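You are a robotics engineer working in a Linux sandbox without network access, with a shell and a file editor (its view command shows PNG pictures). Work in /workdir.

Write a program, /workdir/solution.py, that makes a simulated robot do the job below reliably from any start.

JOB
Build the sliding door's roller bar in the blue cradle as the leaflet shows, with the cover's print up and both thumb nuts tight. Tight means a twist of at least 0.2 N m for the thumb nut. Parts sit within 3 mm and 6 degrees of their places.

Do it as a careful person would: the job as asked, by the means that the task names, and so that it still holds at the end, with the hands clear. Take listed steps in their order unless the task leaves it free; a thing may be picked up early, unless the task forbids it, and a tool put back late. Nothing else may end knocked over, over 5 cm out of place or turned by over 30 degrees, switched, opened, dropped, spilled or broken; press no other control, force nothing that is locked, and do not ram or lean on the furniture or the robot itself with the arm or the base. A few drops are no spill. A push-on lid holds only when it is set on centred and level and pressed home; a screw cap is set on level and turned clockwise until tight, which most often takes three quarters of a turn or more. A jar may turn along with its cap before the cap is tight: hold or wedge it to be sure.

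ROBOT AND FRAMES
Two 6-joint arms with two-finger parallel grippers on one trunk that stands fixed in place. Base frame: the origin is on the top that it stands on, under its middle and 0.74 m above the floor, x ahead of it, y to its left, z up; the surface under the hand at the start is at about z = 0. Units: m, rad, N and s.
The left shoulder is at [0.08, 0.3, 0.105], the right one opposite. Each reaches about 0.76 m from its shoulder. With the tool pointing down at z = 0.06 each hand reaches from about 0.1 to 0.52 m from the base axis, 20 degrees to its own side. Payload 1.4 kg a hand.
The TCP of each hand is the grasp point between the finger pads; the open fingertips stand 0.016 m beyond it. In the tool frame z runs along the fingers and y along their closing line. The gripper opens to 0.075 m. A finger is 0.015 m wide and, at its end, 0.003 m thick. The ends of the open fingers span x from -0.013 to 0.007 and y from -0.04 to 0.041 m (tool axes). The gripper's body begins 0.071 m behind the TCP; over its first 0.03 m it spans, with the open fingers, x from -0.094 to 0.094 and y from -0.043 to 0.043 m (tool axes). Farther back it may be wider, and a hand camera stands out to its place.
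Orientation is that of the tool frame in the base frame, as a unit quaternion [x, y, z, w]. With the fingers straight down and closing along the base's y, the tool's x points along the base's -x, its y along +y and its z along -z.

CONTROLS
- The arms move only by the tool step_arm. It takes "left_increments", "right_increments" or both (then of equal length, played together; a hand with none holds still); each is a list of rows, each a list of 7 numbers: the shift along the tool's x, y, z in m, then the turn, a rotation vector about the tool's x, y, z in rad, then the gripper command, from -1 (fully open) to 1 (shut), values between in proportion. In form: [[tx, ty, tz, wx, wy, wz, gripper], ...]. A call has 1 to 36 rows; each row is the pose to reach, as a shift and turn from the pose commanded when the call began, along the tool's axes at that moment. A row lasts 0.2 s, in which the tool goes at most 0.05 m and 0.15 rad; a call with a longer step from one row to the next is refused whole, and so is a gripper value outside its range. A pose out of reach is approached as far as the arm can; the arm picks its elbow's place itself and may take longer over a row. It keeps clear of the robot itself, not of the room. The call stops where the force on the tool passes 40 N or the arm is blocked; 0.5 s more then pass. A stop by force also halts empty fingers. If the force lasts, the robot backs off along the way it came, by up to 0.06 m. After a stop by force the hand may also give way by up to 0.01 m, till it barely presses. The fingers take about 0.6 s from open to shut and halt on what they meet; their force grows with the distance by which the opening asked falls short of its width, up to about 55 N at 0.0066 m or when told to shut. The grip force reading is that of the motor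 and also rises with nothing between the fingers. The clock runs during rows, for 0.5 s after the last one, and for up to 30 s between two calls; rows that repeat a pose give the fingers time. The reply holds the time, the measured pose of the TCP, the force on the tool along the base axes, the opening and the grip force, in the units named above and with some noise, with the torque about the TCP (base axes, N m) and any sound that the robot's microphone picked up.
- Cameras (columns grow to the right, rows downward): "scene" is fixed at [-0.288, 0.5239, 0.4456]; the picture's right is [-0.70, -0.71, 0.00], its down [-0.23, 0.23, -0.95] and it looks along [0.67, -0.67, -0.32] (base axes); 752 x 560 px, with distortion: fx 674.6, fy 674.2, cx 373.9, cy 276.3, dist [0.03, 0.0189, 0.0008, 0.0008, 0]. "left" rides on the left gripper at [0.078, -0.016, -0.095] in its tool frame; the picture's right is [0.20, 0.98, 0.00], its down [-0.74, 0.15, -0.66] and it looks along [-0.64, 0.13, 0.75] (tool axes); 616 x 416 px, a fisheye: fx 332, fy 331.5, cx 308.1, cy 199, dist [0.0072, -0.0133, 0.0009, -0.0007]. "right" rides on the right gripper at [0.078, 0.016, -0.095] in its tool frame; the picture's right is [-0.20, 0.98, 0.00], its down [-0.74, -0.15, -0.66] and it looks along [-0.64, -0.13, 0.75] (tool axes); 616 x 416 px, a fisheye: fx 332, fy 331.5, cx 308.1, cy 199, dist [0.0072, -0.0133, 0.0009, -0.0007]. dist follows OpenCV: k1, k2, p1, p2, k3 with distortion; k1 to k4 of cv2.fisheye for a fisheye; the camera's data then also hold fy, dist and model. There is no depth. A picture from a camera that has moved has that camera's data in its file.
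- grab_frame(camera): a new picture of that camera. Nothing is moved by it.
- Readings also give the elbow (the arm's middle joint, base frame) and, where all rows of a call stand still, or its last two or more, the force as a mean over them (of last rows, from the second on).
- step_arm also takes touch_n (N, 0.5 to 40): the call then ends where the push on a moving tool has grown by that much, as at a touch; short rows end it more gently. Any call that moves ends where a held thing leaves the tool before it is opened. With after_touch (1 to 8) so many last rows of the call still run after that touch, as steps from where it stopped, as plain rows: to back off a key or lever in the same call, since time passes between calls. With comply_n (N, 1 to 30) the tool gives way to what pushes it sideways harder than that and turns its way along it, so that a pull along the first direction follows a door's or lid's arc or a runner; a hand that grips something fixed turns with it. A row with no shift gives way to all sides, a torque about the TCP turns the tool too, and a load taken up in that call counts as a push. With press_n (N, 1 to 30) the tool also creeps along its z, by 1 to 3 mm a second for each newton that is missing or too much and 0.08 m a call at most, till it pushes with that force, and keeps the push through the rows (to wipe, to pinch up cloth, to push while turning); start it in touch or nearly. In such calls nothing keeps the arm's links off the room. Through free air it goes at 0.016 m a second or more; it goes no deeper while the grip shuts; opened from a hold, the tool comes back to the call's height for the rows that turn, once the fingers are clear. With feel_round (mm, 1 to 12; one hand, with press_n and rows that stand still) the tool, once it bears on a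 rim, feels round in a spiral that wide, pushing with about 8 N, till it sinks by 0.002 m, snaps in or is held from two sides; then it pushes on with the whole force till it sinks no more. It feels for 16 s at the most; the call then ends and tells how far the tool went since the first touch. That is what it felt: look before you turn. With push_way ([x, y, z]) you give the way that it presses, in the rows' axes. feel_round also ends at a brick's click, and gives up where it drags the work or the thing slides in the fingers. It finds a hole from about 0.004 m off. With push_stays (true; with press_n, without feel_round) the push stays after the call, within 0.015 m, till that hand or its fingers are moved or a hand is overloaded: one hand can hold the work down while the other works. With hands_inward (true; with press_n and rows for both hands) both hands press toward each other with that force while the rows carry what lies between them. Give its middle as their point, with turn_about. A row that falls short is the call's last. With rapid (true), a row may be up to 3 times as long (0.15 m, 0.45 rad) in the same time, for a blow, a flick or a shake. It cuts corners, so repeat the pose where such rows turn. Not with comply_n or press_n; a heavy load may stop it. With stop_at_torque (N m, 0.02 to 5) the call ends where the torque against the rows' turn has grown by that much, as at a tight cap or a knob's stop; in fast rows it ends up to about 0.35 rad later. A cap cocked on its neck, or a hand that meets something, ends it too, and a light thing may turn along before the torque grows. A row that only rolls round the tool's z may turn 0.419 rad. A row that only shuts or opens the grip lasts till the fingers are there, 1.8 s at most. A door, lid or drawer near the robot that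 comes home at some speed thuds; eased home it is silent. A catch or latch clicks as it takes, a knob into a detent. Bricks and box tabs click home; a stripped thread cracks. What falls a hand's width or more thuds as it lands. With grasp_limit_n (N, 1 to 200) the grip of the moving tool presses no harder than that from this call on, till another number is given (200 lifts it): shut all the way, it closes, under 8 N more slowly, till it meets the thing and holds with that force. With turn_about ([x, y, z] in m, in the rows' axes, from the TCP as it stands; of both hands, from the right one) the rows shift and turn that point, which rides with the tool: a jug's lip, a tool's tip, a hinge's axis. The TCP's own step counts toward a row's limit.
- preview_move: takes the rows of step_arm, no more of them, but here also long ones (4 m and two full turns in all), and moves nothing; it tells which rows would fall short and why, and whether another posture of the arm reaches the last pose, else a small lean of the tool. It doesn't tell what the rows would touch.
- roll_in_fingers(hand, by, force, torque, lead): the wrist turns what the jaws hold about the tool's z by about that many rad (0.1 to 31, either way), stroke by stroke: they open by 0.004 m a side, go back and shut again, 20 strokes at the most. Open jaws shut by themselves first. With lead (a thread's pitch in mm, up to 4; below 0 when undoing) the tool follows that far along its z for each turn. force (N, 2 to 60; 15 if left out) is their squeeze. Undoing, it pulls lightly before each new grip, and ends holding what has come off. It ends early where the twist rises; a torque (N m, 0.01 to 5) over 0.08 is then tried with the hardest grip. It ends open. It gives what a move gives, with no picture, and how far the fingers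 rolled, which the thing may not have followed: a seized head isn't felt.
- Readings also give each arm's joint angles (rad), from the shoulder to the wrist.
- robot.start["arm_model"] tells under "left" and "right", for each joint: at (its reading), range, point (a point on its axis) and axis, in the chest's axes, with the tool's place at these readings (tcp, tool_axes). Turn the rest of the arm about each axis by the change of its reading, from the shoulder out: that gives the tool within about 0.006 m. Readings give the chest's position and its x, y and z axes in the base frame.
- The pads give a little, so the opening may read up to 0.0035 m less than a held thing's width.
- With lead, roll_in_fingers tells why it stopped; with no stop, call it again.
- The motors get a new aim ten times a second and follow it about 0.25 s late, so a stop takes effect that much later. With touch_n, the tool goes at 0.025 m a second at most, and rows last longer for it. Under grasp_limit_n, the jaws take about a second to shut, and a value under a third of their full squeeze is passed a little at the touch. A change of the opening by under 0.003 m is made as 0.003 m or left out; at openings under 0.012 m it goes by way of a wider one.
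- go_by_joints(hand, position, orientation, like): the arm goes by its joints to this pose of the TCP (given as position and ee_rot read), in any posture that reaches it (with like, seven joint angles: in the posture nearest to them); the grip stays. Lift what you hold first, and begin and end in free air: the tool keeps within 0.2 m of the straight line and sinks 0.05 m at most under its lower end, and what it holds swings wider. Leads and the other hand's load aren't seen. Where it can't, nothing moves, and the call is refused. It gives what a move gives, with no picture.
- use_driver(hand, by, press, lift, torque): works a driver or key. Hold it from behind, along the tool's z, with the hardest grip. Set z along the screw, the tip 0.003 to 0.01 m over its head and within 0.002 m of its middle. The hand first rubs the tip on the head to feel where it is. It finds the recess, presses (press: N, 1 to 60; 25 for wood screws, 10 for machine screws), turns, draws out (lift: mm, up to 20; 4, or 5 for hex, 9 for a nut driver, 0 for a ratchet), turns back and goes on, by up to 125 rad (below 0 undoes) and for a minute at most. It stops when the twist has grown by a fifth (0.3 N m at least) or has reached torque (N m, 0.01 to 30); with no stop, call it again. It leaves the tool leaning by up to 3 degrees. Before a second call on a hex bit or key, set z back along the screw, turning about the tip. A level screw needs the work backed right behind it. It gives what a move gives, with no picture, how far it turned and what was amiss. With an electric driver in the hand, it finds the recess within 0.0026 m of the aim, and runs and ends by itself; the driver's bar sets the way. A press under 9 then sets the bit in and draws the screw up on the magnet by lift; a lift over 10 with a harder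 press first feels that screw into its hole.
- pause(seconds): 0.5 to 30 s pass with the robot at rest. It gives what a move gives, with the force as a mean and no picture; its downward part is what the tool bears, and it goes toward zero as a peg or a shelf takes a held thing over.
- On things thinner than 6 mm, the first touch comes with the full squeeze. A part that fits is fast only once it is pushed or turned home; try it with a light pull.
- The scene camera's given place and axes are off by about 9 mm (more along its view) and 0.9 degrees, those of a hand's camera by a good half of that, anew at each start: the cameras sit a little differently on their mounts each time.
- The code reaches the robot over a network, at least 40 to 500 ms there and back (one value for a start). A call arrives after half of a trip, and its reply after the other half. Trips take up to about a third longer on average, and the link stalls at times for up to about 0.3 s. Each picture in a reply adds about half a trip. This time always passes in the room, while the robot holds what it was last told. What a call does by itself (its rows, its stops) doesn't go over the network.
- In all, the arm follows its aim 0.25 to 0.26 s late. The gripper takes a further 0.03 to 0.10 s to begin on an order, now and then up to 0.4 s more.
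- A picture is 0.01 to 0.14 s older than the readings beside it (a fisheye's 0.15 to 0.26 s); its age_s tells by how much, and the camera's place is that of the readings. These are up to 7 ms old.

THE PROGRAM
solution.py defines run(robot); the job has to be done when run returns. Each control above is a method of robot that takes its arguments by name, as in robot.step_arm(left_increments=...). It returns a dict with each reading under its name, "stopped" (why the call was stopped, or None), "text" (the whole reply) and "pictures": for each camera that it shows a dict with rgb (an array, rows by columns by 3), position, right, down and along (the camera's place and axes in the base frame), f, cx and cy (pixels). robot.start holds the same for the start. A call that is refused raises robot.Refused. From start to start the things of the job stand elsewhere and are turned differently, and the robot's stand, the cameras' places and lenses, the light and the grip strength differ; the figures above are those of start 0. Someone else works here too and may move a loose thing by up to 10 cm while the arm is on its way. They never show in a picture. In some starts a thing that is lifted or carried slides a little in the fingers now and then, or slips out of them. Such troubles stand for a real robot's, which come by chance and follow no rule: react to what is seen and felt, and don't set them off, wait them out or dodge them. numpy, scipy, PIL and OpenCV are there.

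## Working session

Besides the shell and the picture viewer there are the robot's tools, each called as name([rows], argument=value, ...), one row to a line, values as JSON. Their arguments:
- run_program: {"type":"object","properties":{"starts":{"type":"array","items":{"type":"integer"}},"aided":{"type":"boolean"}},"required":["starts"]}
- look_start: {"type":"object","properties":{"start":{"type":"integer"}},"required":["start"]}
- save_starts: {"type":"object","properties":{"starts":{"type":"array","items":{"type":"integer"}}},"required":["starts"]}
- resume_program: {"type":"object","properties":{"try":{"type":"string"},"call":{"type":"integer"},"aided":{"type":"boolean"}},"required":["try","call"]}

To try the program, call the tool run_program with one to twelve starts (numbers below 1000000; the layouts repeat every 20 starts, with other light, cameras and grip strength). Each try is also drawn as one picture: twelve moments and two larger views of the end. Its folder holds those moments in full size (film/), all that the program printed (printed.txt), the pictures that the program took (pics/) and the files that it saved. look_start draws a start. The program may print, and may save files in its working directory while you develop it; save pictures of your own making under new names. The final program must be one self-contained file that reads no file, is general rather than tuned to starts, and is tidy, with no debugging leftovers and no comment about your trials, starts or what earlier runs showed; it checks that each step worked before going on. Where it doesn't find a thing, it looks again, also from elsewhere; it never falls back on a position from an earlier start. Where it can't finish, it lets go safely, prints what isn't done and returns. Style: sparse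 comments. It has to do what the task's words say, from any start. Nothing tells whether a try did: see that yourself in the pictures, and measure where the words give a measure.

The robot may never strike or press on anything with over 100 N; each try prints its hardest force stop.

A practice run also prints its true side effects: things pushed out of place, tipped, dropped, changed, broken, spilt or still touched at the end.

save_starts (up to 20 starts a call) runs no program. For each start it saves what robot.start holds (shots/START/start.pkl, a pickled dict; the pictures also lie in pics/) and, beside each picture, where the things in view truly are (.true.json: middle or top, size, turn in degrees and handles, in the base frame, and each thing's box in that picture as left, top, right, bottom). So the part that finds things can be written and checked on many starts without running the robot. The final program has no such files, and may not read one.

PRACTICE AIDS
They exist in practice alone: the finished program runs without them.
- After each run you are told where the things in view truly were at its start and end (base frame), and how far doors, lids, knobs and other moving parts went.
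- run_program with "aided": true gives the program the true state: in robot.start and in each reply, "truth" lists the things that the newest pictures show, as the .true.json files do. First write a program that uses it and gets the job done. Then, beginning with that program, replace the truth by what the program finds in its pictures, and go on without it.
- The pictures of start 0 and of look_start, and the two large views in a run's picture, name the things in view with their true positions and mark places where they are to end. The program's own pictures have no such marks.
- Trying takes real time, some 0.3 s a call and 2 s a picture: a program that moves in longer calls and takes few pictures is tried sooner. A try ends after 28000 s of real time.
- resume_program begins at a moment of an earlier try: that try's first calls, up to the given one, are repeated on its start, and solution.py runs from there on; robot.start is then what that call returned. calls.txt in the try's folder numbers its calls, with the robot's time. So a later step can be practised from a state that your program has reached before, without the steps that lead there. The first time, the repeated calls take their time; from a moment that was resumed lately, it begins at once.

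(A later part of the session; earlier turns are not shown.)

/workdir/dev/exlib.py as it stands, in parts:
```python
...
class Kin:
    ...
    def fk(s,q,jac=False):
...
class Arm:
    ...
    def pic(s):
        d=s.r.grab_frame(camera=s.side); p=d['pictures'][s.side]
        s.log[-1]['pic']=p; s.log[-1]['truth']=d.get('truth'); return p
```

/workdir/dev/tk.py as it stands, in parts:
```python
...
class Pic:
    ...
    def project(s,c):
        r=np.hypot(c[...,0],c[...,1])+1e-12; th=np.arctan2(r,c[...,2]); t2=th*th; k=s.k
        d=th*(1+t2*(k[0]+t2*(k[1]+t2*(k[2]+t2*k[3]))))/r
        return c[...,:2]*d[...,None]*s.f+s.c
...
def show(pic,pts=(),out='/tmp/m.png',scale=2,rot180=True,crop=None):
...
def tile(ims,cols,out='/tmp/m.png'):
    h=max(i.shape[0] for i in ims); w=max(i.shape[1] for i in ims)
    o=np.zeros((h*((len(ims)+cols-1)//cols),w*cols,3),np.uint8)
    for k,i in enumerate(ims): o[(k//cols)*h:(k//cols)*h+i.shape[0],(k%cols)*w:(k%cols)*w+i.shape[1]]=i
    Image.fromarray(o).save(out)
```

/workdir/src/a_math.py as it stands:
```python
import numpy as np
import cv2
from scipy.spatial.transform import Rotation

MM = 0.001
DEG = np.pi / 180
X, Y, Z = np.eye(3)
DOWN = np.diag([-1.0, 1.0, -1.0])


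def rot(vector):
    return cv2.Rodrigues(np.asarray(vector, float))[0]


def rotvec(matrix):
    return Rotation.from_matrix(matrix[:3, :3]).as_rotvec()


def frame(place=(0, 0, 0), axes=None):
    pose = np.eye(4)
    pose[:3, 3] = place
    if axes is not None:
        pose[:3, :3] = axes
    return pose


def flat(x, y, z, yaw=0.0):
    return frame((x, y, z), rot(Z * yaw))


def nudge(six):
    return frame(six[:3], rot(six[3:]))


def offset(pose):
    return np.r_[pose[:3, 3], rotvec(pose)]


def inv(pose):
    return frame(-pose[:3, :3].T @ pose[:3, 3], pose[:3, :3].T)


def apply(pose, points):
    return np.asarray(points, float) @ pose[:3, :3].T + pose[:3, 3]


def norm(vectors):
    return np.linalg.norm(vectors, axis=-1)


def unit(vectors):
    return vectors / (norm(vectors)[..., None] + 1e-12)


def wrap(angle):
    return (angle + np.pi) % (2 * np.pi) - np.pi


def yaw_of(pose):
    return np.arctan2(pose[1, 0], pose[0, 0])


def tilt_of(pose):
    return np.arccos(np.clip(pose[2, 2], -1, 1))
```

```bash
cd /workdir/dev; cat > rough.py <<'E'
from tk import *
from scipy.optimize import least_squares
def chroma(pic):
    g=np.log(cv2.GaussianBlur(pic.rgb,(0,0),0.7)+8); c=np.dstack([g[...,1],g[...,0]-g[...,1],g[...,2]-g[...,1]])
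    s=c[:200:4,::4].reshape(-1,3); s=s[(s[:,0]>4.3)&(s[:,2]<-0.07)&(s[:,2]>-0.45)&(abs(s[:,1]-.06)<.16)]
    return c-np.median(s,0)
def blobs(pic):
    c=chroma(pic); L,a,b=c[...,0],c[...,1],c[...,2]; out=[]
    for name,m in [('brass',(b<-0.55)&(a<0.36-(b+.6)*.3)),('wheel',(a>0.2)&(a<0.7)&(b<-0.2)&(a>0.2-(b+.3)*.55)),('guide',(a>0.6)&(b>-0.15))]:
        m=cv2.morphologyEx(m.astype(np.uint8),cv2.MORPH_OPEN,np.ones((3,3)))
        m=cv2.morphologyEx(m,cv2.MORPH_CLOSE,np.ones((5,5)))
        for ct in cv2.findContours(m,cv2.RETR_EXTERNAL,cv2.CHAIN_APPROX_NONE)[0]:
            h=cv2.convexHull(ct); M=cv2.moments(h); p=ct[:,0]
            if M['m00']<60 or p.min()<2 or p[:,0].max()>613 or p[:,1].max()>413: continue
            if (cv2.dilate((L<-0.75).astype(np.uint8)&(b>-.1),np.ones((5,5)))[p[:,1],p[:,0]]).mean()>0.1: continue
            out.append((name,np.array([M['m10'],M['m01']])/M['m00'],M['m00']))
    return out
CL={'flanged bush':'brass','thumb nut':'brass','grooved wheel':'wheel','track guide':'guide'}
def rough(pic,truth):
    B=blobs(pic); th=[t for t in truth if t['name'] in CL]
    if len(B)<3: return None
    P=np.array([t['centre'] for t in th]); U=np.array([b[1] for b in B])
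    P[:,2]=[{'flanged bush':.006}.get(t['name'],t['centre'][2]) for t in th]
    same=np.array([[CL[t['name']]==b[0] for t in th] for b in B])
    x=np.zeros(6)
    for thr in [40,25,10,4]:
        uv=pic.project(apply(inv(pic.pose@nudge(x)),P)); D=norm(U[:,None]-uv[None])+1e3*~same
        j=D.argmin(1); ok=D.min(1)<thr
        if ok.sum()<3: return None
        f=lambda x: np.r_[(pic.project(apply(inv(pic.pose@nudge(x)),P[j[ok]]))-U[ok]).ravel(),x[:3]/.015,x[3:]/.06]
        r=least_squares(f,x,loss='soft_l1'); x=r.x
    return x,np.sqrt((r.fun[:-6]**2).mean()),ok.sum()
if __name__=='__main__':
    np.set_printoptions(precision=1,suppress=True,linewidth=200)
    for run in ['005_start18','005_start38']:
        L=pickle.load(open(f'../runs/{run}/log.pkl','rb')); res={}
        for side in ['right','left']:
            E=[]
            for i,e in enumerate(L[side]):
                if 'pic' not in e: continue
                p=Pic(e['pic']); r=rough(p,e['truth'])
                if r and r[2]>=5 and r[1]<1.3:
                    res[side,i]=p.pose@nudge(r[0]); E.append(np.r_[p.pose[:3,:3]@r[0][:3]*1e3,p.pose[:3,:3]@r[0][3:]/DEG,r[1],r[2]])
            E=np.array(E); print(run,side,len(E)); print(E[:8]); print('mean',E.mean(0),'std',E.std(0))
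        pickle.dump(res,open(f'rough_{run}.pkl','wb'))
E
python3 rough.py
```

```text
005_start18 right 8
[[-15.3  11.8   8.3   0.2  -3.7  -1.1   0.4   5. ]
 [-11.8  10.6  -0.3  -0.3  -5.   -2.7   0.4   5. ]
 [ -8.    5.4   1.7  -3.   -3.1  -1.2   0.5   5. ]
 [-15.9  16.7   7.5   3.1  -4.4  -1.7   0.3   5. ]
 [ -7.8   1.9  19.8  -0.8  -4.7  -2.4   0.2   5. ]
 [-13.4  15.    4.6  -0.8  -4.   -1.2   0.5   5. ]
 [ -9.9  -0.    7.2  -0.7  -5.3  -0.9   0.6   7. ]
 [ -1.7  -6.3  13.6  -3.6  -2.8  -1.8   0.4   6. ]]
mean [-10.5   6.9   7.8  -0.7  -4.1  -1.6   0.4   5.4] std [4.4 7.5 6.  1.9 0.8 0.6 0.1 0.7]
005_start18 left 21
[[-3.4  0.1  1.3  0.2  1.3  2.5  0.3  5. ]
 [ 2.6  2.8  0.5  1.3  1.   0.4  0.4  8. ]
 [ 0.4  0.2 -1.5  0.2  0.9  2.   0.4  7. ]
 [ 3.6  0.2  0.7  1.1  0.5  0.9  0.3  8. ]
 [ 2.1  0.2 -0.3  0.5  0.2  2.   0.3  5. ]
 [-2.1  1.9  1.   0.8  0.6  0.3  0.4  6. ]
 [-2.8  6.9 -0.9  1.5  1.5  2.2  0.2  6. ]
 [ 4.2  1.3  2.3  0.3  1.1  0.6  0.1  5. ]]
mean [ 0.6  1.6 -0.   0.8  1.1  1.5  0.5  5.8] std [2.8 2.9 2.8 0.4 0.6 0.7 0.3 1. ]
005_start38 right 4
[[-5.1  4.9 -0.7 -0.1 -4.  -1.3  0.4  5. ]
 [-2.1 10.3 -3.6  0.3 -3.6 -2.7  0.4  5. ]
 [-2.8 10.9 -0.7 -0.3 -4.6 -0.8  0.6  6. ]
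 [-3.6  5.9  3.6 -3.2 -2.5 -2.   0.6  5. ]]
mean [-3.4  8.  -0.3 -0.8 -3.7 -1.7  0.5  5.2] std [1.1 2.6 2.6 1.4 0.7 0.7 0.1 0.4]
005_start38 left 22
[[-4.2  6.1  6.   0.6  1.7  2.6  0.2  5. ]
 [-2.   8.1  6.   1.4  1.2  0.5  0.4  7. ]
 [-1.4  5.   6.5  1.   1.2  2.   0.5  7. ]
 [ 1.9  5.2  6.4  1.5  1.   0.9  0.3  8. ]
 [ 0.8  2.3  8.5  1.   0.6  2.3  0.3  5. ]
 [-4.6  5.4  6.3  0.7  1.7  0.3  0.5  7. ]
 [-3.2  8.7 -1.8  1.7  0.8  2.2  0.5  5. ]
 [ 9.   7.9  6.9  1.3  1.3  2.2  0.2  5. ]]
mean [-0.8  6.   5.1  1.   1.2  1.6  0.4  5.7] std [3.5 3.2 3.  0.6 0.5 0.8 0.2 0.9]
```

```bash
cd /workdir/dev; cat > rect.py <<'E'
from tk import *
def rectify(pic,T,obj,xr,yr,z,res=0.25):
    xs=np.arange(xr[0],xr[1],res); ys=np.arange(yr[1],yr[0],-res)
    P=np.dstack([*np.meshgrid(xs,ys),np.full((len(ys),len(xs)),z)])*MM
    uv=pic.project(apply(inv(T)@obj,P)).astype(np.float32)
    im=cv2.remap(pic.raw['rgb'],uv[...,0],uv[...,1],cv2.INTER_CUBIC)
    for x in range(int(np.ceil(xr[0]/10))*10,int(xr[1]),10):
        u=int((x-xr[0])/res); im[:6,u]=255; im[-6:,u]=255; im[::int(10/res),u]=(255,255,0)
        if x%20==0: cv2.putText(im,str(x),(u-10,18),0,0.35,(255,255,255))
    for y in range(int(np.ceil(yr[0]/10))*10,int(yr[1]),10):
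        v=min(int((yr[1]-y)/res),len(ys)-1); im[v,:6]=255; cv2.putText(im,str(y),(8,v+4),0,0.35,(255,255,255))
    return im
E
python3 - <<'E'
from rect import *
L=pickle.load(open('../runs/005_start18/log.pkl','rb')); R=pickle.load(open('rough_005_start18.pkl','rb'))
C=flat(.32,-.14,0,-np.pi/2); P=flat(.198,.084,0,91*DEG)
for k,T in R.items():
    p=Pic(L[k[0]][k[1]]['pic']); print(k,np.round(apply(inv(C),T[:3,3])*1e3),np.round(p.project(apply(inv(T),C[:3,3]))),'|',np.round(apply(inv(P),T[:3,3])*1e3),np.round(p.project(apply(inv(T),P[:3,3]))))
E
```

```text
('right', 4) [-307.  -73.  200.] [202. 290.] | [ 82. -51. 200.] [76. 75.]
('right', 17) [-167.  -88.  171.] [113. 102.] | [-57. -33. 171.] [ 453. -150.]
('right', 34) [-44. -84. 210.] [318. 119.] | [-181.  -35.  210.] [ 486. -170.]
('right', 48) [-234. -157.  123.] [174. 185.] | [ 10.  35. 123.] [ 139. -131.]
('right', 52) [-91.  75. 233.] [509. -70.] | [-137. -195.  233.] [411. 199.]
('right', 56) [-339.   14.  176.] [189. 307.] | [ 113. -138.  176.] [ 12. 132.]
('right', 59) [  66. -133.  240.] [226. 109.] | [-290.   16.  240.] [443. 229.]
('right', 71) [193.   2. 192.] [322. 173.] | [-419. -116.  192.] [434. 262.]
('left', 9) [-384.  -93.  227.] [199. 230.] | [159. -32. 227.] [184.  54.]
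('left', 15) [-208. -155.  222.] [217. 203.] | [-15.  33. 222.] [446.  39.]
('left', 21) [-218. -133.  189.] [243. 274.] | [ -6.  11. 189.] [319. -26.]
('left', 22) [-191.  -86.  225.] [226. 176.] | [-34. -35. 225.] [388. -96.]
('left', 29) [-311. -101.  184.] [114. 407.] | [ 87. -23. 184.] [112. 161.]
('left', 30) [-321. -226.  213.] [ 72. 156.] | [ 99. 102. 213.] [219.  60.]
('left', 31) [-275.  -35.  164.] [404. 191.] | [ 50. -88. 164.] [234. -63.]
('left', 35) [-343. -181.  245.] [53. 65.] | [120.  57. 245.] [221. -10.]
('left', 39) [-328.  -50.  163.] [563. 139.] | [103. -74. 163.] [332.  42.]
('left', 40) [-391. -169.  238.] [ 84. 203.] | [168.  44. 238.] [185.  87.]
('left', 41) [-298. -122.  219.] [142. 332.] | [ 74.  -2. 219.] [162.  98.]
('left', 43) [-282. -130.  219.] [26. 65.] | [ 58.   7. 219.] [265. -20.]
('left', 47) [-269. -123.  210.] [429. 180.] | [ 45.   0. 210.] [288. -35.]
('left', 52) [-404. -180.  231.] [297. 349.] | [181.  55. 231.] [241. 224.]
('left', 53) [-360. -192.  220.] [148. 282.] | [137.  68. 220.] [225. 144.]
('left', 54) [-371.  -14.  185.] [297. 243.] | [ 145. -110.  185.] [131. 116.]
('left', 56) [-307. -132.  190.] [207. 313.] | [ 83.   8. 190.] [230.  91.]
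('left', 63) [-125. -169.  235.] [152. 105.] | [-98.  48. 235.] [455.  69.]
('left', 70) [-318.    7.  176.] [425. 216.] | [  91. -130.  176.] [181. 133.]
('left', 71) [-309.  -36.  194.] [416. 281.] | [ 84. -87. 194.] [248.  93.]
('left', 73) [ -43. -120.  224.] [255. 135.] | [-181.    1.  224.] [574.  87.]
```

```bash
cd /workdir/dev; python3 - <<'E'
from rect import *
L=pickle.load(open('../runs/005_start18/log.pkl','rb')); R=pickle.load(open('rough_005_start18.pkl','rb'))
C=flat(.32,-.14,0,-np.pi/2); P=flat(.198,.084,0,91*DEG)
ims=[]
for k,z in [(('right',34),8),(('right',34),24),(('left',73),24)]:
    ims.append(rectify(Pic(L[k[0]][k[1]]['pic']),R[k],C,(-190,190),(-50,50),z))
for k,z in [(('left',40),4),(('left',71),4)]:
    ims.append(rectify(Pic(L[k[0]][k[1]]['pic']),R[k],P,(-190,190),(-32,32),z))
Image.fromarray(np.vstack(ims)).save('/tmp/m.png')
E
```

```text
(no output)
```

View /tmp/m.png

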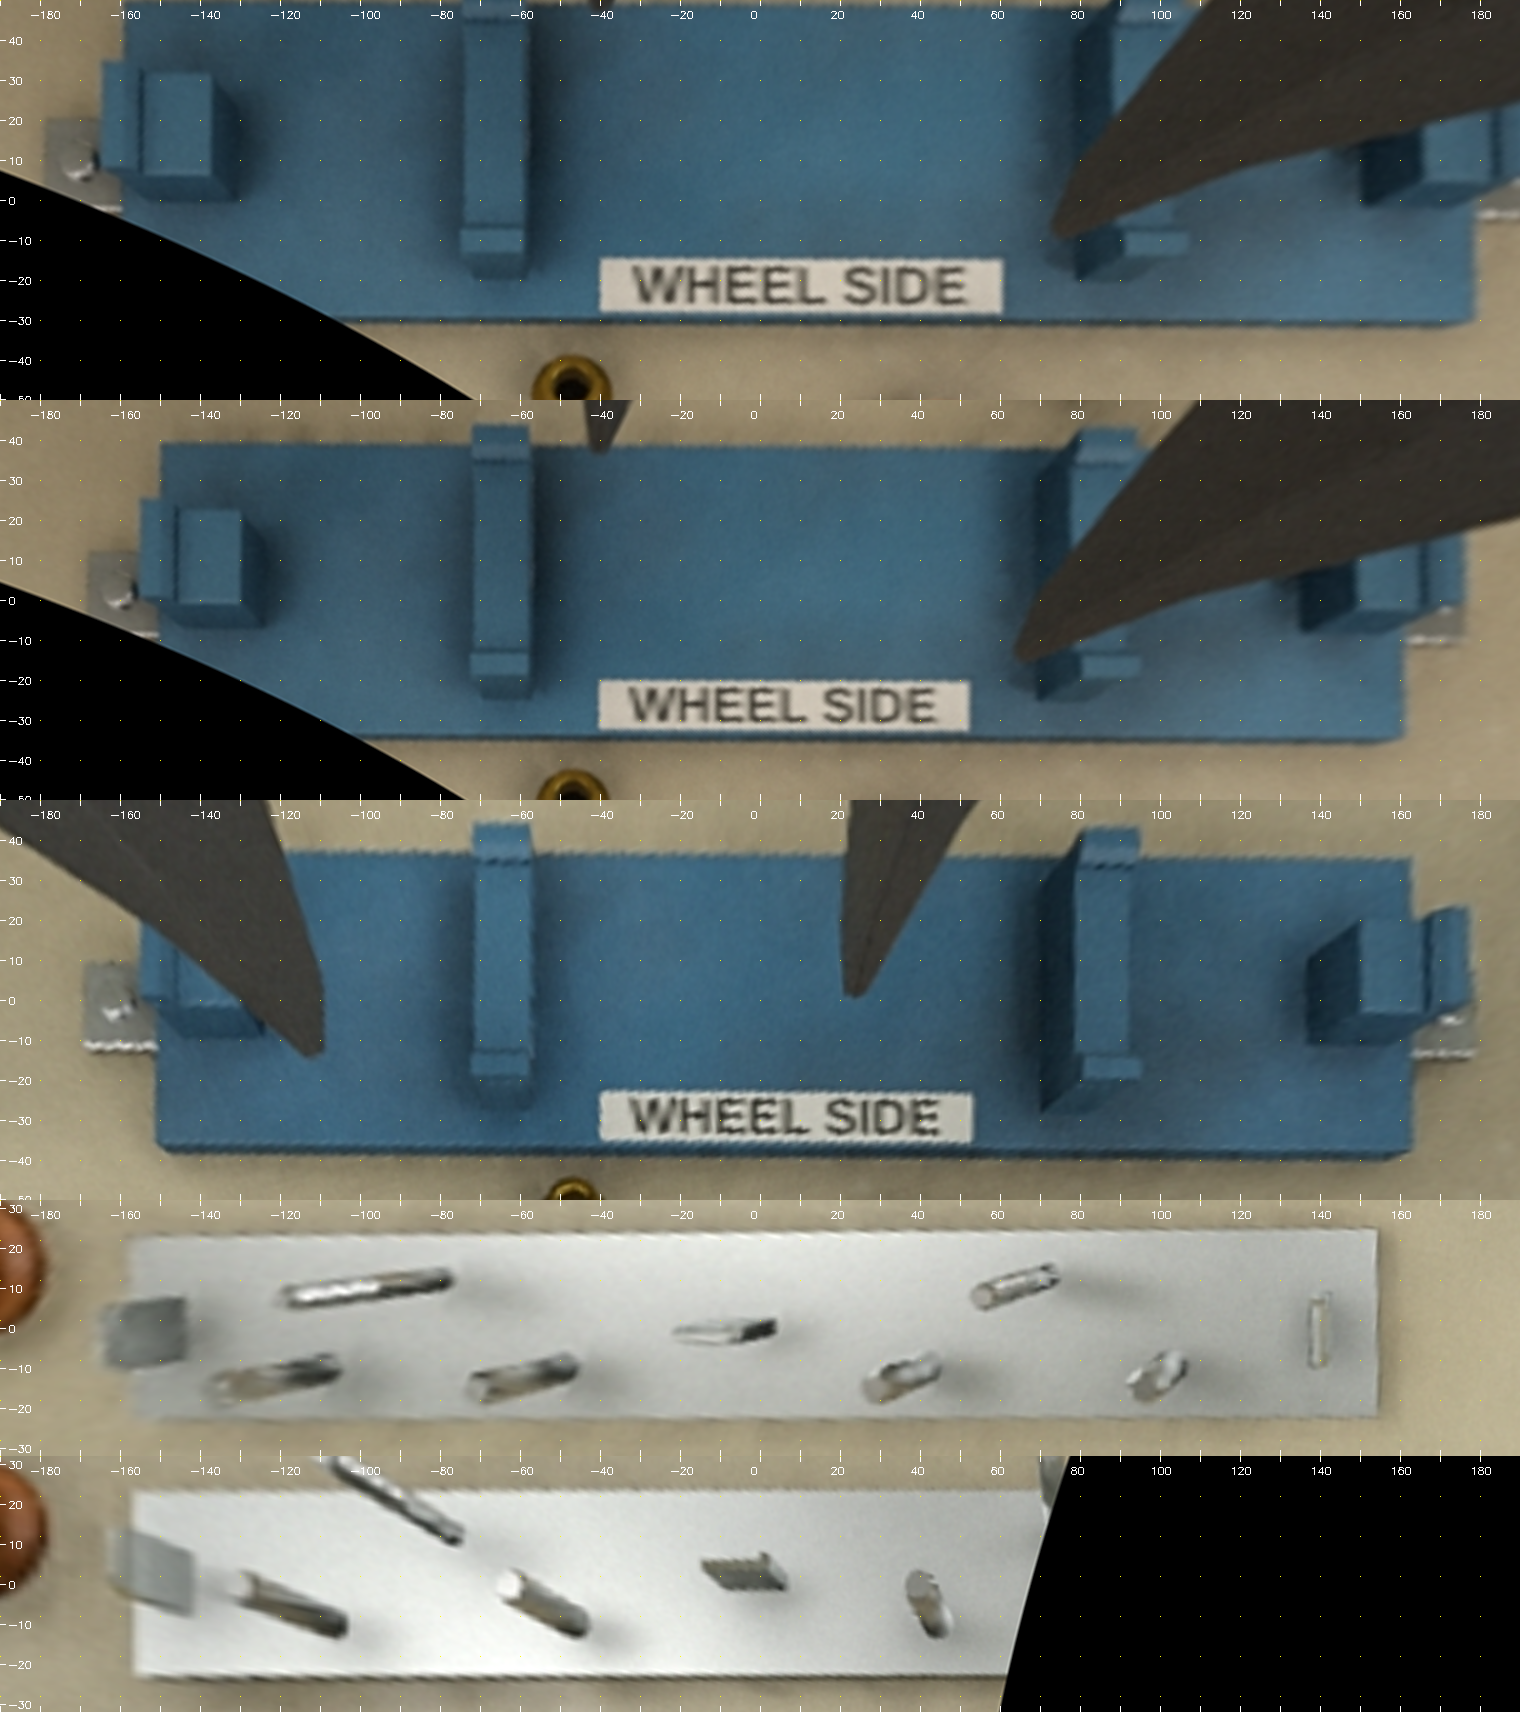

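```bash
cd /workdir/dev; cat > shp.py <<'E'
from tk import *
from scipy.spatial import ConvexHull
def box(x,y,z): return np.array([[a,b,c] for a in x for b in y for c in z],float)*MM
def ring(r,z,at=(0,0),n=28):
    a=np.arange(n)*2*np.pi/n; r=r*(1+1/np.cos(np.pi/n))/2
    return np.c_[at[0]+r*np.cos(a),at[1]+r*np.sin(a),np.full(n,z)]*MM
def drum(r,z0,z1,at=(0,0),n=28): return np.vstack([ring(r,z0,at,n),ring(r,z1,at,n)])
def rect(x,y,z): return np.array([[x[0],y[0],z],[x[1],y[0],z],[x[1],y[1],z],[x[0],y[1],z]],float)*MM
class Shape:
    def __init__(s,solids,marks=(),step=3*MM):
        E=[]; planes=[]; base=0
        for k,v in enumerate(solids):
            h=ConvexHull(v); eq=h.equations
            planes.append(eq[np.unique(np.round(eq,5)+0.,axis=0,return_index=True)[1]])
            for i,(tri,nb) in enumerate(zip(h.simplices,h.neighbors)):
                for m,j in enumerate(nb):
                    if j>i and eq[i,:3]@eq[j,:3]<0.99999:
                        E.append((base+tri[(m+1)%3],base+tri[(m+2)%3],eq[i,:3],eq[j,:3],eq[i,:3]@eq[j,:3]>0.9,k))
            base+=len(v)
        for k,v in enumerate(marks):
            for i in range(len(v)): E.append((base+i,base+(i+1)%len(v),Z,Z,False,len(solids)+k))
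            base+=len(v)
        s.V=np.vstack(list(solids)+list(marks)); s.planes=np.vstack(planes); s.cuts=np.cumsum([0]+[len(p) for p in planes[:-1]])
        rows=[]
        for a,b,n1,n2,soft,k in E:
            n=max(1,int(round(norm(s.V[a]-s.V[b])/step)))
            rows+=[(a,b,(i+.5)/n,*n1,*n2,soft,k) for i in range(n)]
        r=np.array(rows); s.a=r[:,0].astype(int); s.b=r[:,1].astype(int); s.t=r[:,2:3]; s.n1=r[:,3:6]; s.n2=r[:,6:9]; s.soft=r[:,9]>0; s.part=r[:,10].astype(int)
        s.P=s.points(s.V); s.T=unit(s.V[s.b]-s.V[s.a])
    def points(s,V): return V[s.a]*(1-s.t)+V[s.b]*s.t
    def hides(s,eye,P,grow=-0.15*MM):
        num=-(s.planes[:,:3]@eye+s.planes[:,3])+grow; den=(P-eye)@s.planes[:,:3].T
        t=num/np.where(np.abs(den)<1e-12,1e-12,den)
        a=np.maximum.reduceat(np.where(den<0,t,0),s.cuts,1); b=np.minimum.reduceat(np.where(den<0,1,t),s.cuts,1)
        return (a<np.minimum(b,1)).any(1)
    def seen(s,eye):
        v=unit(eye-s.P); f1=(v*s.n1).sum(1); f2=(v*s.n2).sum(1)
        rim=(f1>0)!=(f2>0); ok=np.nonzero(rim|((f1>0.1)&(f2>0.1)&~s.soft))[0]
        ok=ok[~s.hides(eye,s.P[ok])]
        return ok,rim[ok]
def match(pic,shape,T,reach,others=(),least=4):
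    eye=inv(T)[:3,3]; i,rim=shape.seen(eye); P=apply(T,shape.P[i])
    for sh,To in others:
        k=~sh.hides(inv(To)[:3,3],apply(inv(To),P),1*MM); i=i[k]; P=P[k]; rim=rim[k]
    uv=pic.project(P); t=pic.project(P+shape.T[i]@T[:3,:3].T*MM)-uv; ln=norm(t); t=unit(t); n=t[:,::-1]*[1,-1]
    h,w=pic.free.shape
    k=(uv>3).all(1)&(uv<[w-4,h-4]).all(1)&(ln>0.3*pic.f[0]*MM/norm(P))
    k[k]=pic.free[uv[k,1].astype(int),uv[k,0].astype(int)]>0
    i,uv,t,n=i[k],uv[k],t[k],n[k]
    if len(i)==0: return i,n,np.zeros(0),np.zeros(0),uv
    s=np.arange(-reach-1,reach+1.01,.5)
    prof=0
    for d in(-1,0,1):
        m=(uv[:,None]+n[:,None]*s[:,None]+t[:,None]*d).astype(np.float32)
        prof=prof+cv2.remap(pic.rgb,m[...,0],m[...,1],cv2.INTER_CUBIC,borderMode=cv2.BORDER_REPLICATE)/3
    g=norm(prof[:,2:]-prof[:,:-2]); g=cv2.blur(g,(3,1),borderType=cv2.BORDER_REPLICATE); s=s[1:-1]
    pk=(g[:,1:-1]>=g[:,:-2])&(g[:,1:-1]>g[:,2:])
    sc=pk*np.sqrt(g[:,1:-1])*np.exp(-.5*(s[1:-1]/reach)**2); j=sc.argmax(1)+1; r=np.arange(len(j))
    a,b,c=g[r,j-1],g[r,j],g[r,j+1]; o=s[j]+.25*(a-c)/np.minimum(a-2*b+c,-1e-6)
    k=(sc.max(1)>0)&(b>least)
    obs=uv+n*o[:,None]
    return i[k],n[k],(obs*n).sum(1)[k],np.minimum(1,b/20)[k],obs[k]
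E
cat > models.py <<'E'
from shp import *
def chamf(x,y,z,c):
    return np.array([[sx*(x/2-a),sy*(y/2-b),h] for sx in(-1,1) for sy in(-1,1) for a,b in((c,0),(0,c)) for h in z],float)*MM
def cradle(d):
    S=[box((-d['L'],d['L']),(-d['W'],d['W']),(0,d['H']))]
    for s in(-1,1):
        xs=(s*(d['sx']-d['sw']),s*(d['sx']+d['sw']))
        S.append(box(xs,(-d['sy'],d['sy']),(d['H'],d['sz'])))
        for u in(-1,1):
            S.append(np.array([[x,u*y,z] for x in xs for y,z in[(d['li'],d['sz']),(d['li'],d['lz0']),(d['lm'],d['lz']),(d['sy'],d['lz']),(d['sy'],d['sz'])]])*MM)
        S.append(box((s*d['e0'],s*d['e1']),(-d['ew'],d['ew']),(d['H'],d['sz'])))
        S.append(np.array([[s*x,y,z] for y in(-d['ew'],d['ew']) for x,z in[(d['ei'],d['sz']),(d['ei'],d['lz0']),(d['em'],d['lz']),(d['e1'],d['lz']),(d['e1'],d['sz'])]])*MM)
    return S,[rect((-d['lx'],d['lx']),(d['ly0'],d['ly1']),d['H']+.2)]
CR=dict(L=169,W=39,H=8,sx=75,sw=7,sy=28.5,sz=24,li=23.5,lz0=28,lm=26.5,lz=32,e0=141,e1=161,ew=12,ei=155.5,em=158.5,lx=50.5,ly0=-37,ly1=-24)
def plate(d):
    S=[box((-d['L'],d['L']),(-d['W'],d['W']),(0,d['H']))]
    for s in(-1,1):
        for x in(d['a1'],d['a2']): S.append(np.vstack([drum(d['ar'],d['H'],d['az']-d['ac'],(s*x,d['ay']),16),ring(d['at'],d['az'],(s*x,d['ay']),16)]))
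        S.append(np.vstack([drum(d['sr'],d['H'],d['sz']-1,(s*d['sx'],d['sy']),16),ring(d['sr']-1,d['sz'],(s*d['sx'],d['sy']),16)]))
        S.append(box((s*d['tx']-d['tt'],s*d['tx']+d['tt']),(-d['tw'],d['tw']),(d['H'],d['tz'])))
    S.append(box((-d['mw'],d['mw']),(d['my']-d['tt'],d['my']+d['tt']),(d['H'],d['tz'])))
    return S,[]
PL=dict(L=155,W=23,H=4,a1=45,a2=105,ay=-9,ar=3.5,az=24,ac=2,at=2,sx=75,sy=12,sr=3,sz=36,tx=142,tt=1.5,tw=8,tz=16,mw=8,my=0)
def cover(d):
    return [box((-d['L'],d['L']),(-d['W'],d['W']),(0,d['H']))],[ring(d['ar'],d['H'],(s*x,d['ay']),16) for s in(-1,1) for x in(d['a1'],d['a2'])]+[ring(d['sr'],d['H'],(s*d['sx'],d['sy']),16) for s in(-1,1)]
CV=dict(L=155,W=23,H=4,a1=45,a2=105,ay=-9,ar=4.5,sx=75,sy=12,sr=4)
def bush(d): return [drum(d['R'],0,d['h']),drum(d['r'],d['h'],d['H'])],[ring(d['i'],d['H'],n=16)]
BU=dict(R=9.5,h=2,r=6.3,H=15,i=4.3)
def wheel(d): return [drum(d['R'],0,d['h']),drum(d['R'],d['H']-d['h'],d['H']),drum(d['R']-3.5,d['h'],d['H']-d['h'])],[ring(d['i'],d['H'])]
WH=dict(R=17.5,h=2.5,H=12,i=7.5)
def can(d): return [drum(d['R'],0,d['H'])],[ring(d['i'],d['H'],n=16)]
SP=dict(R=6.5,H=16,i=3.5); NU=dict(R=13,H=14,i=3.5)
def buffer(d): return [chamf(d['x'],d['y'],(0,d['H']),d['c'])],[rect((-d['sx'],d['sx']),(d['so']-d['sy'],d['so']+d['sy']),d['H'])]
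BF=dict(x=22,y=38,H=15,c=2,sx=2.5,sy=9,so=0)
def guide(d): return [chamf(d['x'],d['y'],(0,d['H']),d['c'])+[0,d['by']*MM,0],box((-d['nx'],d['nx']),(d['ny'],-d['y']/2+d['by']),(d['z0'],d['z1']))],[rect((-d['sx'],d['sx']),(-d['sy'],d['sy']),d['H'])]
GD=dict(x=32,y=26,by=0,H=15,c=1.5,nx=10,ny=-31,z0=4,z1=11,sx=9,sy=2.5)
KINDS={'cradle':(cradle,CR,6),'axle plate':(plate,PL,5),'cover plate':(cover,CV,6),'flanged bush':(bush,BU,3),'grooved wheel':(wheel,WH,3),'spacer sleeve':(can,SP,3),'thumb nut':(can,NU,3),'end buffer':(buffer,BF,3),'track guide':(guide,GD,3)}
def build(k,d=None):
    f,d0,st=KINDS[k]; return Shape(*f(d or d0),step=st*MM)
def verts(k,d):
    S,M=KINDS[k][0](d); return np.vstack(S+M)
E
python3 - <<'E'
from models import *
L=pickle.load(open('../runs/005_start18/log.pkl','rb')); R=pickle.load(open('rough_005_start18.pkl','rb'))
SH={k:build(k) for k in KINDS}
ims=[]
for k in [('right',34),('left',73),('right',71),('left',53)]:
    e=L[k[0]][k[1]]; p=Pic(e['pic']); pts=[]
    objs=[('cradle',flat(.329,-.15,0,-np.pi/2))]
    for t in e['truth']:
        T=flat(*t['centre'][:2],t['foot_top_z'][0],t['yaw']*DEG)
        if t['name']=='track guide': T=T@flat(0,.009,0)
        if t['name'] in SH: objs.append((t['name'],T))
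    for n,T in objs:
        Tc=inv(R[k])@T; i,_=SH[n].seen(inv(Tc)[:3,3]); pts.append(p.project(apply(Tc,SH[n].P[i])))
    ims.append(show(p,[np.vstack(pts)],None,1.5))
tile(ims,2)
E
```

```text
(no output)
```

View /tmp/m.png

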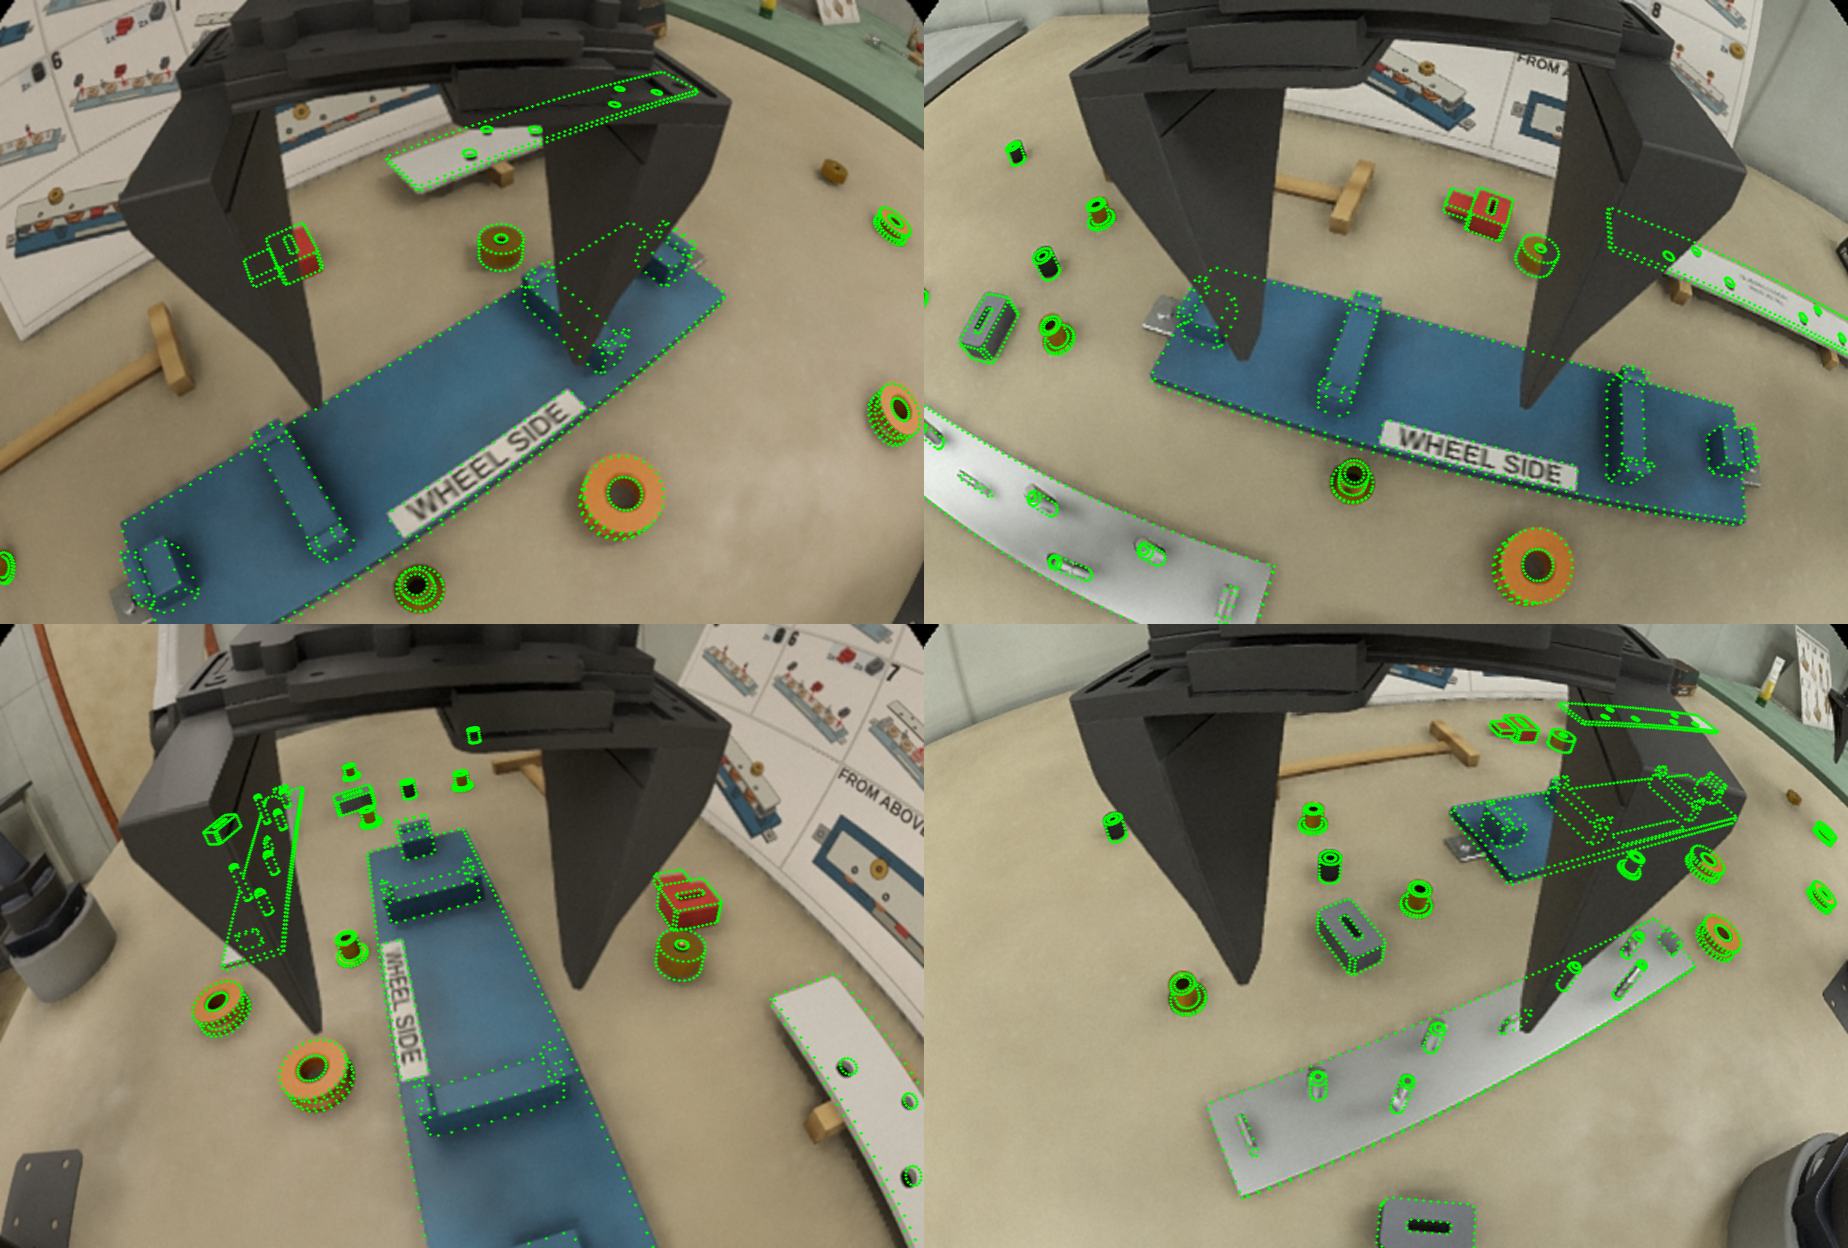

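```bash
cd /workdir/dev; cat > ba.py <<'E'
from models import *
import exlib, sys, os
from scipy.optimize import least_squares
import scipy.sparse as sp
from scipy.sparse.linalg import spsolve
np.set_printoptions(precision=2,suppress=True,linewidth=200)
def grad(pic,Xc,n):
    r0=(pic.project(Xc)*n).sum(1)
    return r0,np.stack([((pic.project(Xc+e*1e-6)*n).sum(1)-r0)/1e-6 for e in np.eye(3)],1)
def load(run):
    L=pickle.load(open(f'../runs/{run}/log.pkl','rb')); R=pickle.load(open(f'rough_{run}.pkl','rb')); V=[]
    for side in['right','left']:
        K=exlib.Kin(L['start'],side); E=[(i,e) for i,e in enumerate(L[side]) if 'pic' in e and e[side+'_grip_width']>.07]
        med=np.median([e['pic']['rgb'][...,1] for i,e in E[::3]],0); free=cv2.erode((med>95).astype(np.uint8),np.ones((9,9)))
        def pred(x,q,pose):
            return frame(*K.fk(q+x[:6]))@inv(frame(*K.fk(q)))@pose@nudge(x[6:])
        D=[(np.array(e[side+'_joint angles'])[exlib.J],Pic(e['pic']).pose,R[side,i]) for i,e in E if (side,i) in R]
        x=least_squares(lambda x:np.r_[np.concatenate([offset(inv(pred(x,q,p))@T)/[.002,.002,.002,.008,.008,.008] for q,p,T in D]),x/([.04]*6+[.004]*3+[.008]*3)],np.zeros(12)).x
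        for i,e in E:
            p=Pic(e['pic']); p.free=free; p.rgb=e['pic']['rgb']; q=np.array(e[side+'_joint angles'])[exlib.J]
            V.append(dict(run=run,side=side,i=i,pic=p,q=q,T=pred(x,q,p.pose),truth=e['truth'],e={k:v for k,v in e.items() if k not in('pic','truth')}))
    return V
if __name__=='__main__':
    V=load('005_start18')+load('005_start38')
    O={'cradle':['cradle',flat(.329,-.15,0,-np.pi/2)]}
    for v in V:
        v['objs']=['cradle']
        for t in v['truth']:
            if t['name'] not in KINDS: continue
            k=(t['name'],tuple(t['centre'])); T=flat(*t['centre'][:2],t['foot_top_z'][0],t['yaw']*DEG)
            if t['name']=='track guide': T=T@flat(0,.009,0)
            O.setdefault(k,[t['name'],T]); v['objs'].append(k)
    O0={k:o[1].copy() for k,o in O.items()}
    dims={k:dict(KINDS[k][1]) for k in KINDS}; fixed={('axle plate','L'),('cover plate','L'),('track guide','by')}
    di={}; n=6*len(V); oi={}
    for k in O: oi[k]=n; n+=3
    for k in dims:
        di[k]=n; n+=len(dims[k])
    for it,reach in enumerate([10,10,7,7,5,4,3,3,2,2,1.5,1.5,1.5,1.5]):
        SH={k:build(k,dims[k]) for k in KINDS}; dP={}
        for k in dims:
            dP[k]=np.stack([SH[k].points(verts(k,{**dims[k],a:dims[k][a]+.01})-SH[k].V)/.01 for a in dims[k]],2)
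        H=np.zeros((n,n)); g=np.zeros(n); allr=[]
        for vi,v in enumerate(V):
            p=v['pic']; p.rgb=p.raw['rgb'].astype(np.float32); Hv=np.zeros((6,6)); rs=[]
            for k in v['objs']:
                name,T=O[k]; Tc=inv(v['T'])@T
                if Tc[2,3]<-.05 or norm(Tc[:3,3])>(.45 if name in('cradle','axle plate','cover plate') else .33): continue
                i,nn,d,w,obs=match(p,SH[name],Tc,reach)
                if len(i)<5: continue
                P=SH[name].P[i]; Xc=apply(Tc,P); r,G=grad(p,Xc,nn); r=r-d
                w=w/(1+(r/(reach*.3))**2)/.5**2; Go=G@Tc[:3,:3]
                Jm=np.c_[-G,-np.cross(Xc,G),Go[:,:2],np.cross(P,Go)[:,2],np.einsum('ni,nij->nj',Go,dP[name][i])]
                ix=np.r_[vi*6:vi*6+6,oi[k]:oi[k]+3,di[name]:di[name]+len(dims[name])]
                H[np.ix_(ix,ix)]+=Jm.T@(Jm*w[:,None]); g[ix]+=Jm.T@(w*r); rs.append(r); Hv+=Jm[:,:6].T@(Jm[:,:6]*w[:,None])
            p.rgb=None; rs=np.concatenate(rs) if rs else np.ones(1); v['med']=np.median(abs(rs)); v['n']=len(rs); v['H']=Hv; allr.append(rs)
            ix=np.arange(vi*6,vi*6+6); H[ix,ix]+=1/np.array([.003]*3+[.015]*3)**2
        for k in O:
            ix=np.arange(oi[k],oi[k]+3); e=offset(inv(O0[k])@O[k][1])[[0,1,5]]; w=1/np.array([.0003,.0003,.006])**2*(1e-4 if k=='cradle' else .01 if k[0]=='track guide' else 1)
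            if it<3 and k!='cradle': w=w*1e3
            H[ix,ix]+=w; g[ix]+=w*e
        for k in dims:
            for j,a in enumerate(dims[k]): H[di[k]+j,di[k]+j]+=1e8 if (k,a) in fixed or it<5 else 4
        x=-np.linalg.solve(H,g)
        for vi,v in enumerate(V): v['T']=v['T']@nudge(x[vi*6:vi*6+6])
        for k in O: a=x[oi[k]:oi[k]+3]; O[k][1]=O[k][1]@flat(a[0],a[1],0,a[2] if k=='cradle' or 'plate' in k[0] or k[0] in('end buffer','track guide') else 0)
        for k in dims:
            for j,a in enumerate(dims[k]): dims[k][a]+=x[di[k]+j]
        print(it,reach,np.median(abs(np.concatenate(allr))),flush=True)
    for k in dims: print(k,{a:round(float(b),2) for a,b in dims[k].items()})
    for k in O: print(k,offset(inv(O0[k])@O[k][1])[[0,1,5]]*[1e3,1e3,1/DEG])
    for v in V: v['pose']=v['pic'].pose; del v['pic']
    pickle.dump((V,O,dims),open('ba.pkl','wb'))
E
time python3 ba.py
```

```text
0 10 2.793907016512051
1 10 1.9388093799240664
2 7 1.2196014746988624
3 7 1.0083451466616111
4 5 0.8133410215363455
5 4 0.7019824683647471
6 3 0.45566670969007106
7 3 0.38329708948629104
8 2 0.3249038979403025
9 2 0.2796058803790018
10 1.5 0.24657407402943932
11 1.5 0.2331295609469919
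12 1.5 0.2265539616343233
13 1.5 0.22275489568670537
cradle {'L': 169.87, 'W': 39.85, 'H': 7.36, 'sx': 75.02, 'sw': 6.8, 'sy': 30.78, 'sz': 23.19, 'li': 23.67, 'lz0': 25.56, 'lm': 26.17, 'lz': 27.36, 'e0': 140.36, 'e1': 162.83, 'ew': 11.8, 'ei': 155.75, 'em': 158.9, 'lx': 50.19, 'ly0': -38.57, 'ly1': -25.14}
axle plate {'L': 155.0, 'W': 22.62, 'H': 3.43, 'a1': 45.05, 'a2': 105.17, 'ay': -10.06, 'ar': 3.86, 'az': 24.63, 'ac': 1.56, 'at': 2.79, 'sx': 75.13, 'sy': 11.98, 'sr': 2.85, 'sz': 35.57, 'tx': 142.19, 'tt': 1.86, 'tw': 7.93, 'tz': 14.5, 'mw': 7.9, 'my': -0.09}
cover plate {'L': 155.0, 'W': 23.21, 'H': 3.92, 'a1': 45.0, 'a2': 104.9, 'ay': -9.98, 'ar': 4.42, 'sx': 74.9, 'sy': 12.03, 'sr': 3.41}
flanged bush {'R': 10.52, 'h': 1.0, 'r': 7.1, 'H': 14.35, 'i': 4.33}
grooved wheel {'R': 18.07, 'h': -0.15, 'H': 11.45, 'i': 7.48}
spacer sleeve {'R': 6.93, 'H': 14.96, 'i': 3.32}
thumb nut {'R': 13.19, 'H': 13.43, 'i': 3.09}
end buffer {'x': 22.1, 'y': 38.05, 'H': 14.63, 'c': 2.58, 'sx': 2.47, 'sy': 8.44, 'so': -0.01}
track guide {'x': 31.91, 'y': 25.79, 'by': -0.0, 'H': 14.67, 'c': 1.85, 'nx': 10.93, 'ny': -30.76, 'z0': 5.53, 'z1': 9.23, 'sx': 8.32, 'sy': 2.39}
cradle [ 0.27  1.   -0.03]
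('axle plate', (0.198, 0.084, 0.018)) [-0.1   0.09  0.11]
('flanged bush', (0.389, 0.121, 0.008)) [-0.33 -0.15  0.  ]
('grooved wheel', (0.227, -0.543, 0.006)) [0.46 0.19 0.  ]
('flanged bush', (0.295, 0.089, 0.008)) [ 0.34 -0.24  0.  ]
('flanged bush', (0.272, -0.093, 0.008)) [-0.23  0.25  0.  ]
('grooved wheel', (0.25, -0.183, 0.006)) [0.11 0.01 0.  ]
('flanged bush', (0.279, 0.233, 0.008)) [-0.25  0.36  0.  ]
('grooved wheel', (0.186, -0.116, 0.006)) [ 0.26 -0.42  0.  ]
('spacer sleeve', (0.434, 0.257, 0.008)) [-1.   -0.49  0.  ]
('end buffer', (0.129, 0.174, 0.008)) [ 0.09  0.28 -0.04]
('spacer sleeve', (0.337, 0.129, 0.008)) [ 0.11 -0.42  0.  ]
('end buffer', (0.282, 0.139, 0.008)) [-0.33 -0.06  0.04]
('track guide', (0.477, -0.126, 0.008)) [-0.41  0.01 -0.26]
('cover plate', (0.484, -0.38, 0.016)) [-0.   -0.38 -0.22]
('thumb nut', (0.4, -0.237, 0.007)) [-0.41 -0.23  0.  ]
('thumb nut', (0.302, -0.56, 0.007)) [ 0.57 -0.42  0.  ]
('grooved wheel', (0.161, -0.344, 0.006)) [-0.09  0.21  0.  ]
('thumb nut', (0.416, -0.215, 0.007)) [0. 0. 0.]
('thumb nut', (0.448, -0.171, 0.007)) [-0.14  0.34  0.  ]
real	0m28.654s
user	0m28.454s
sys	0m0.372s
```

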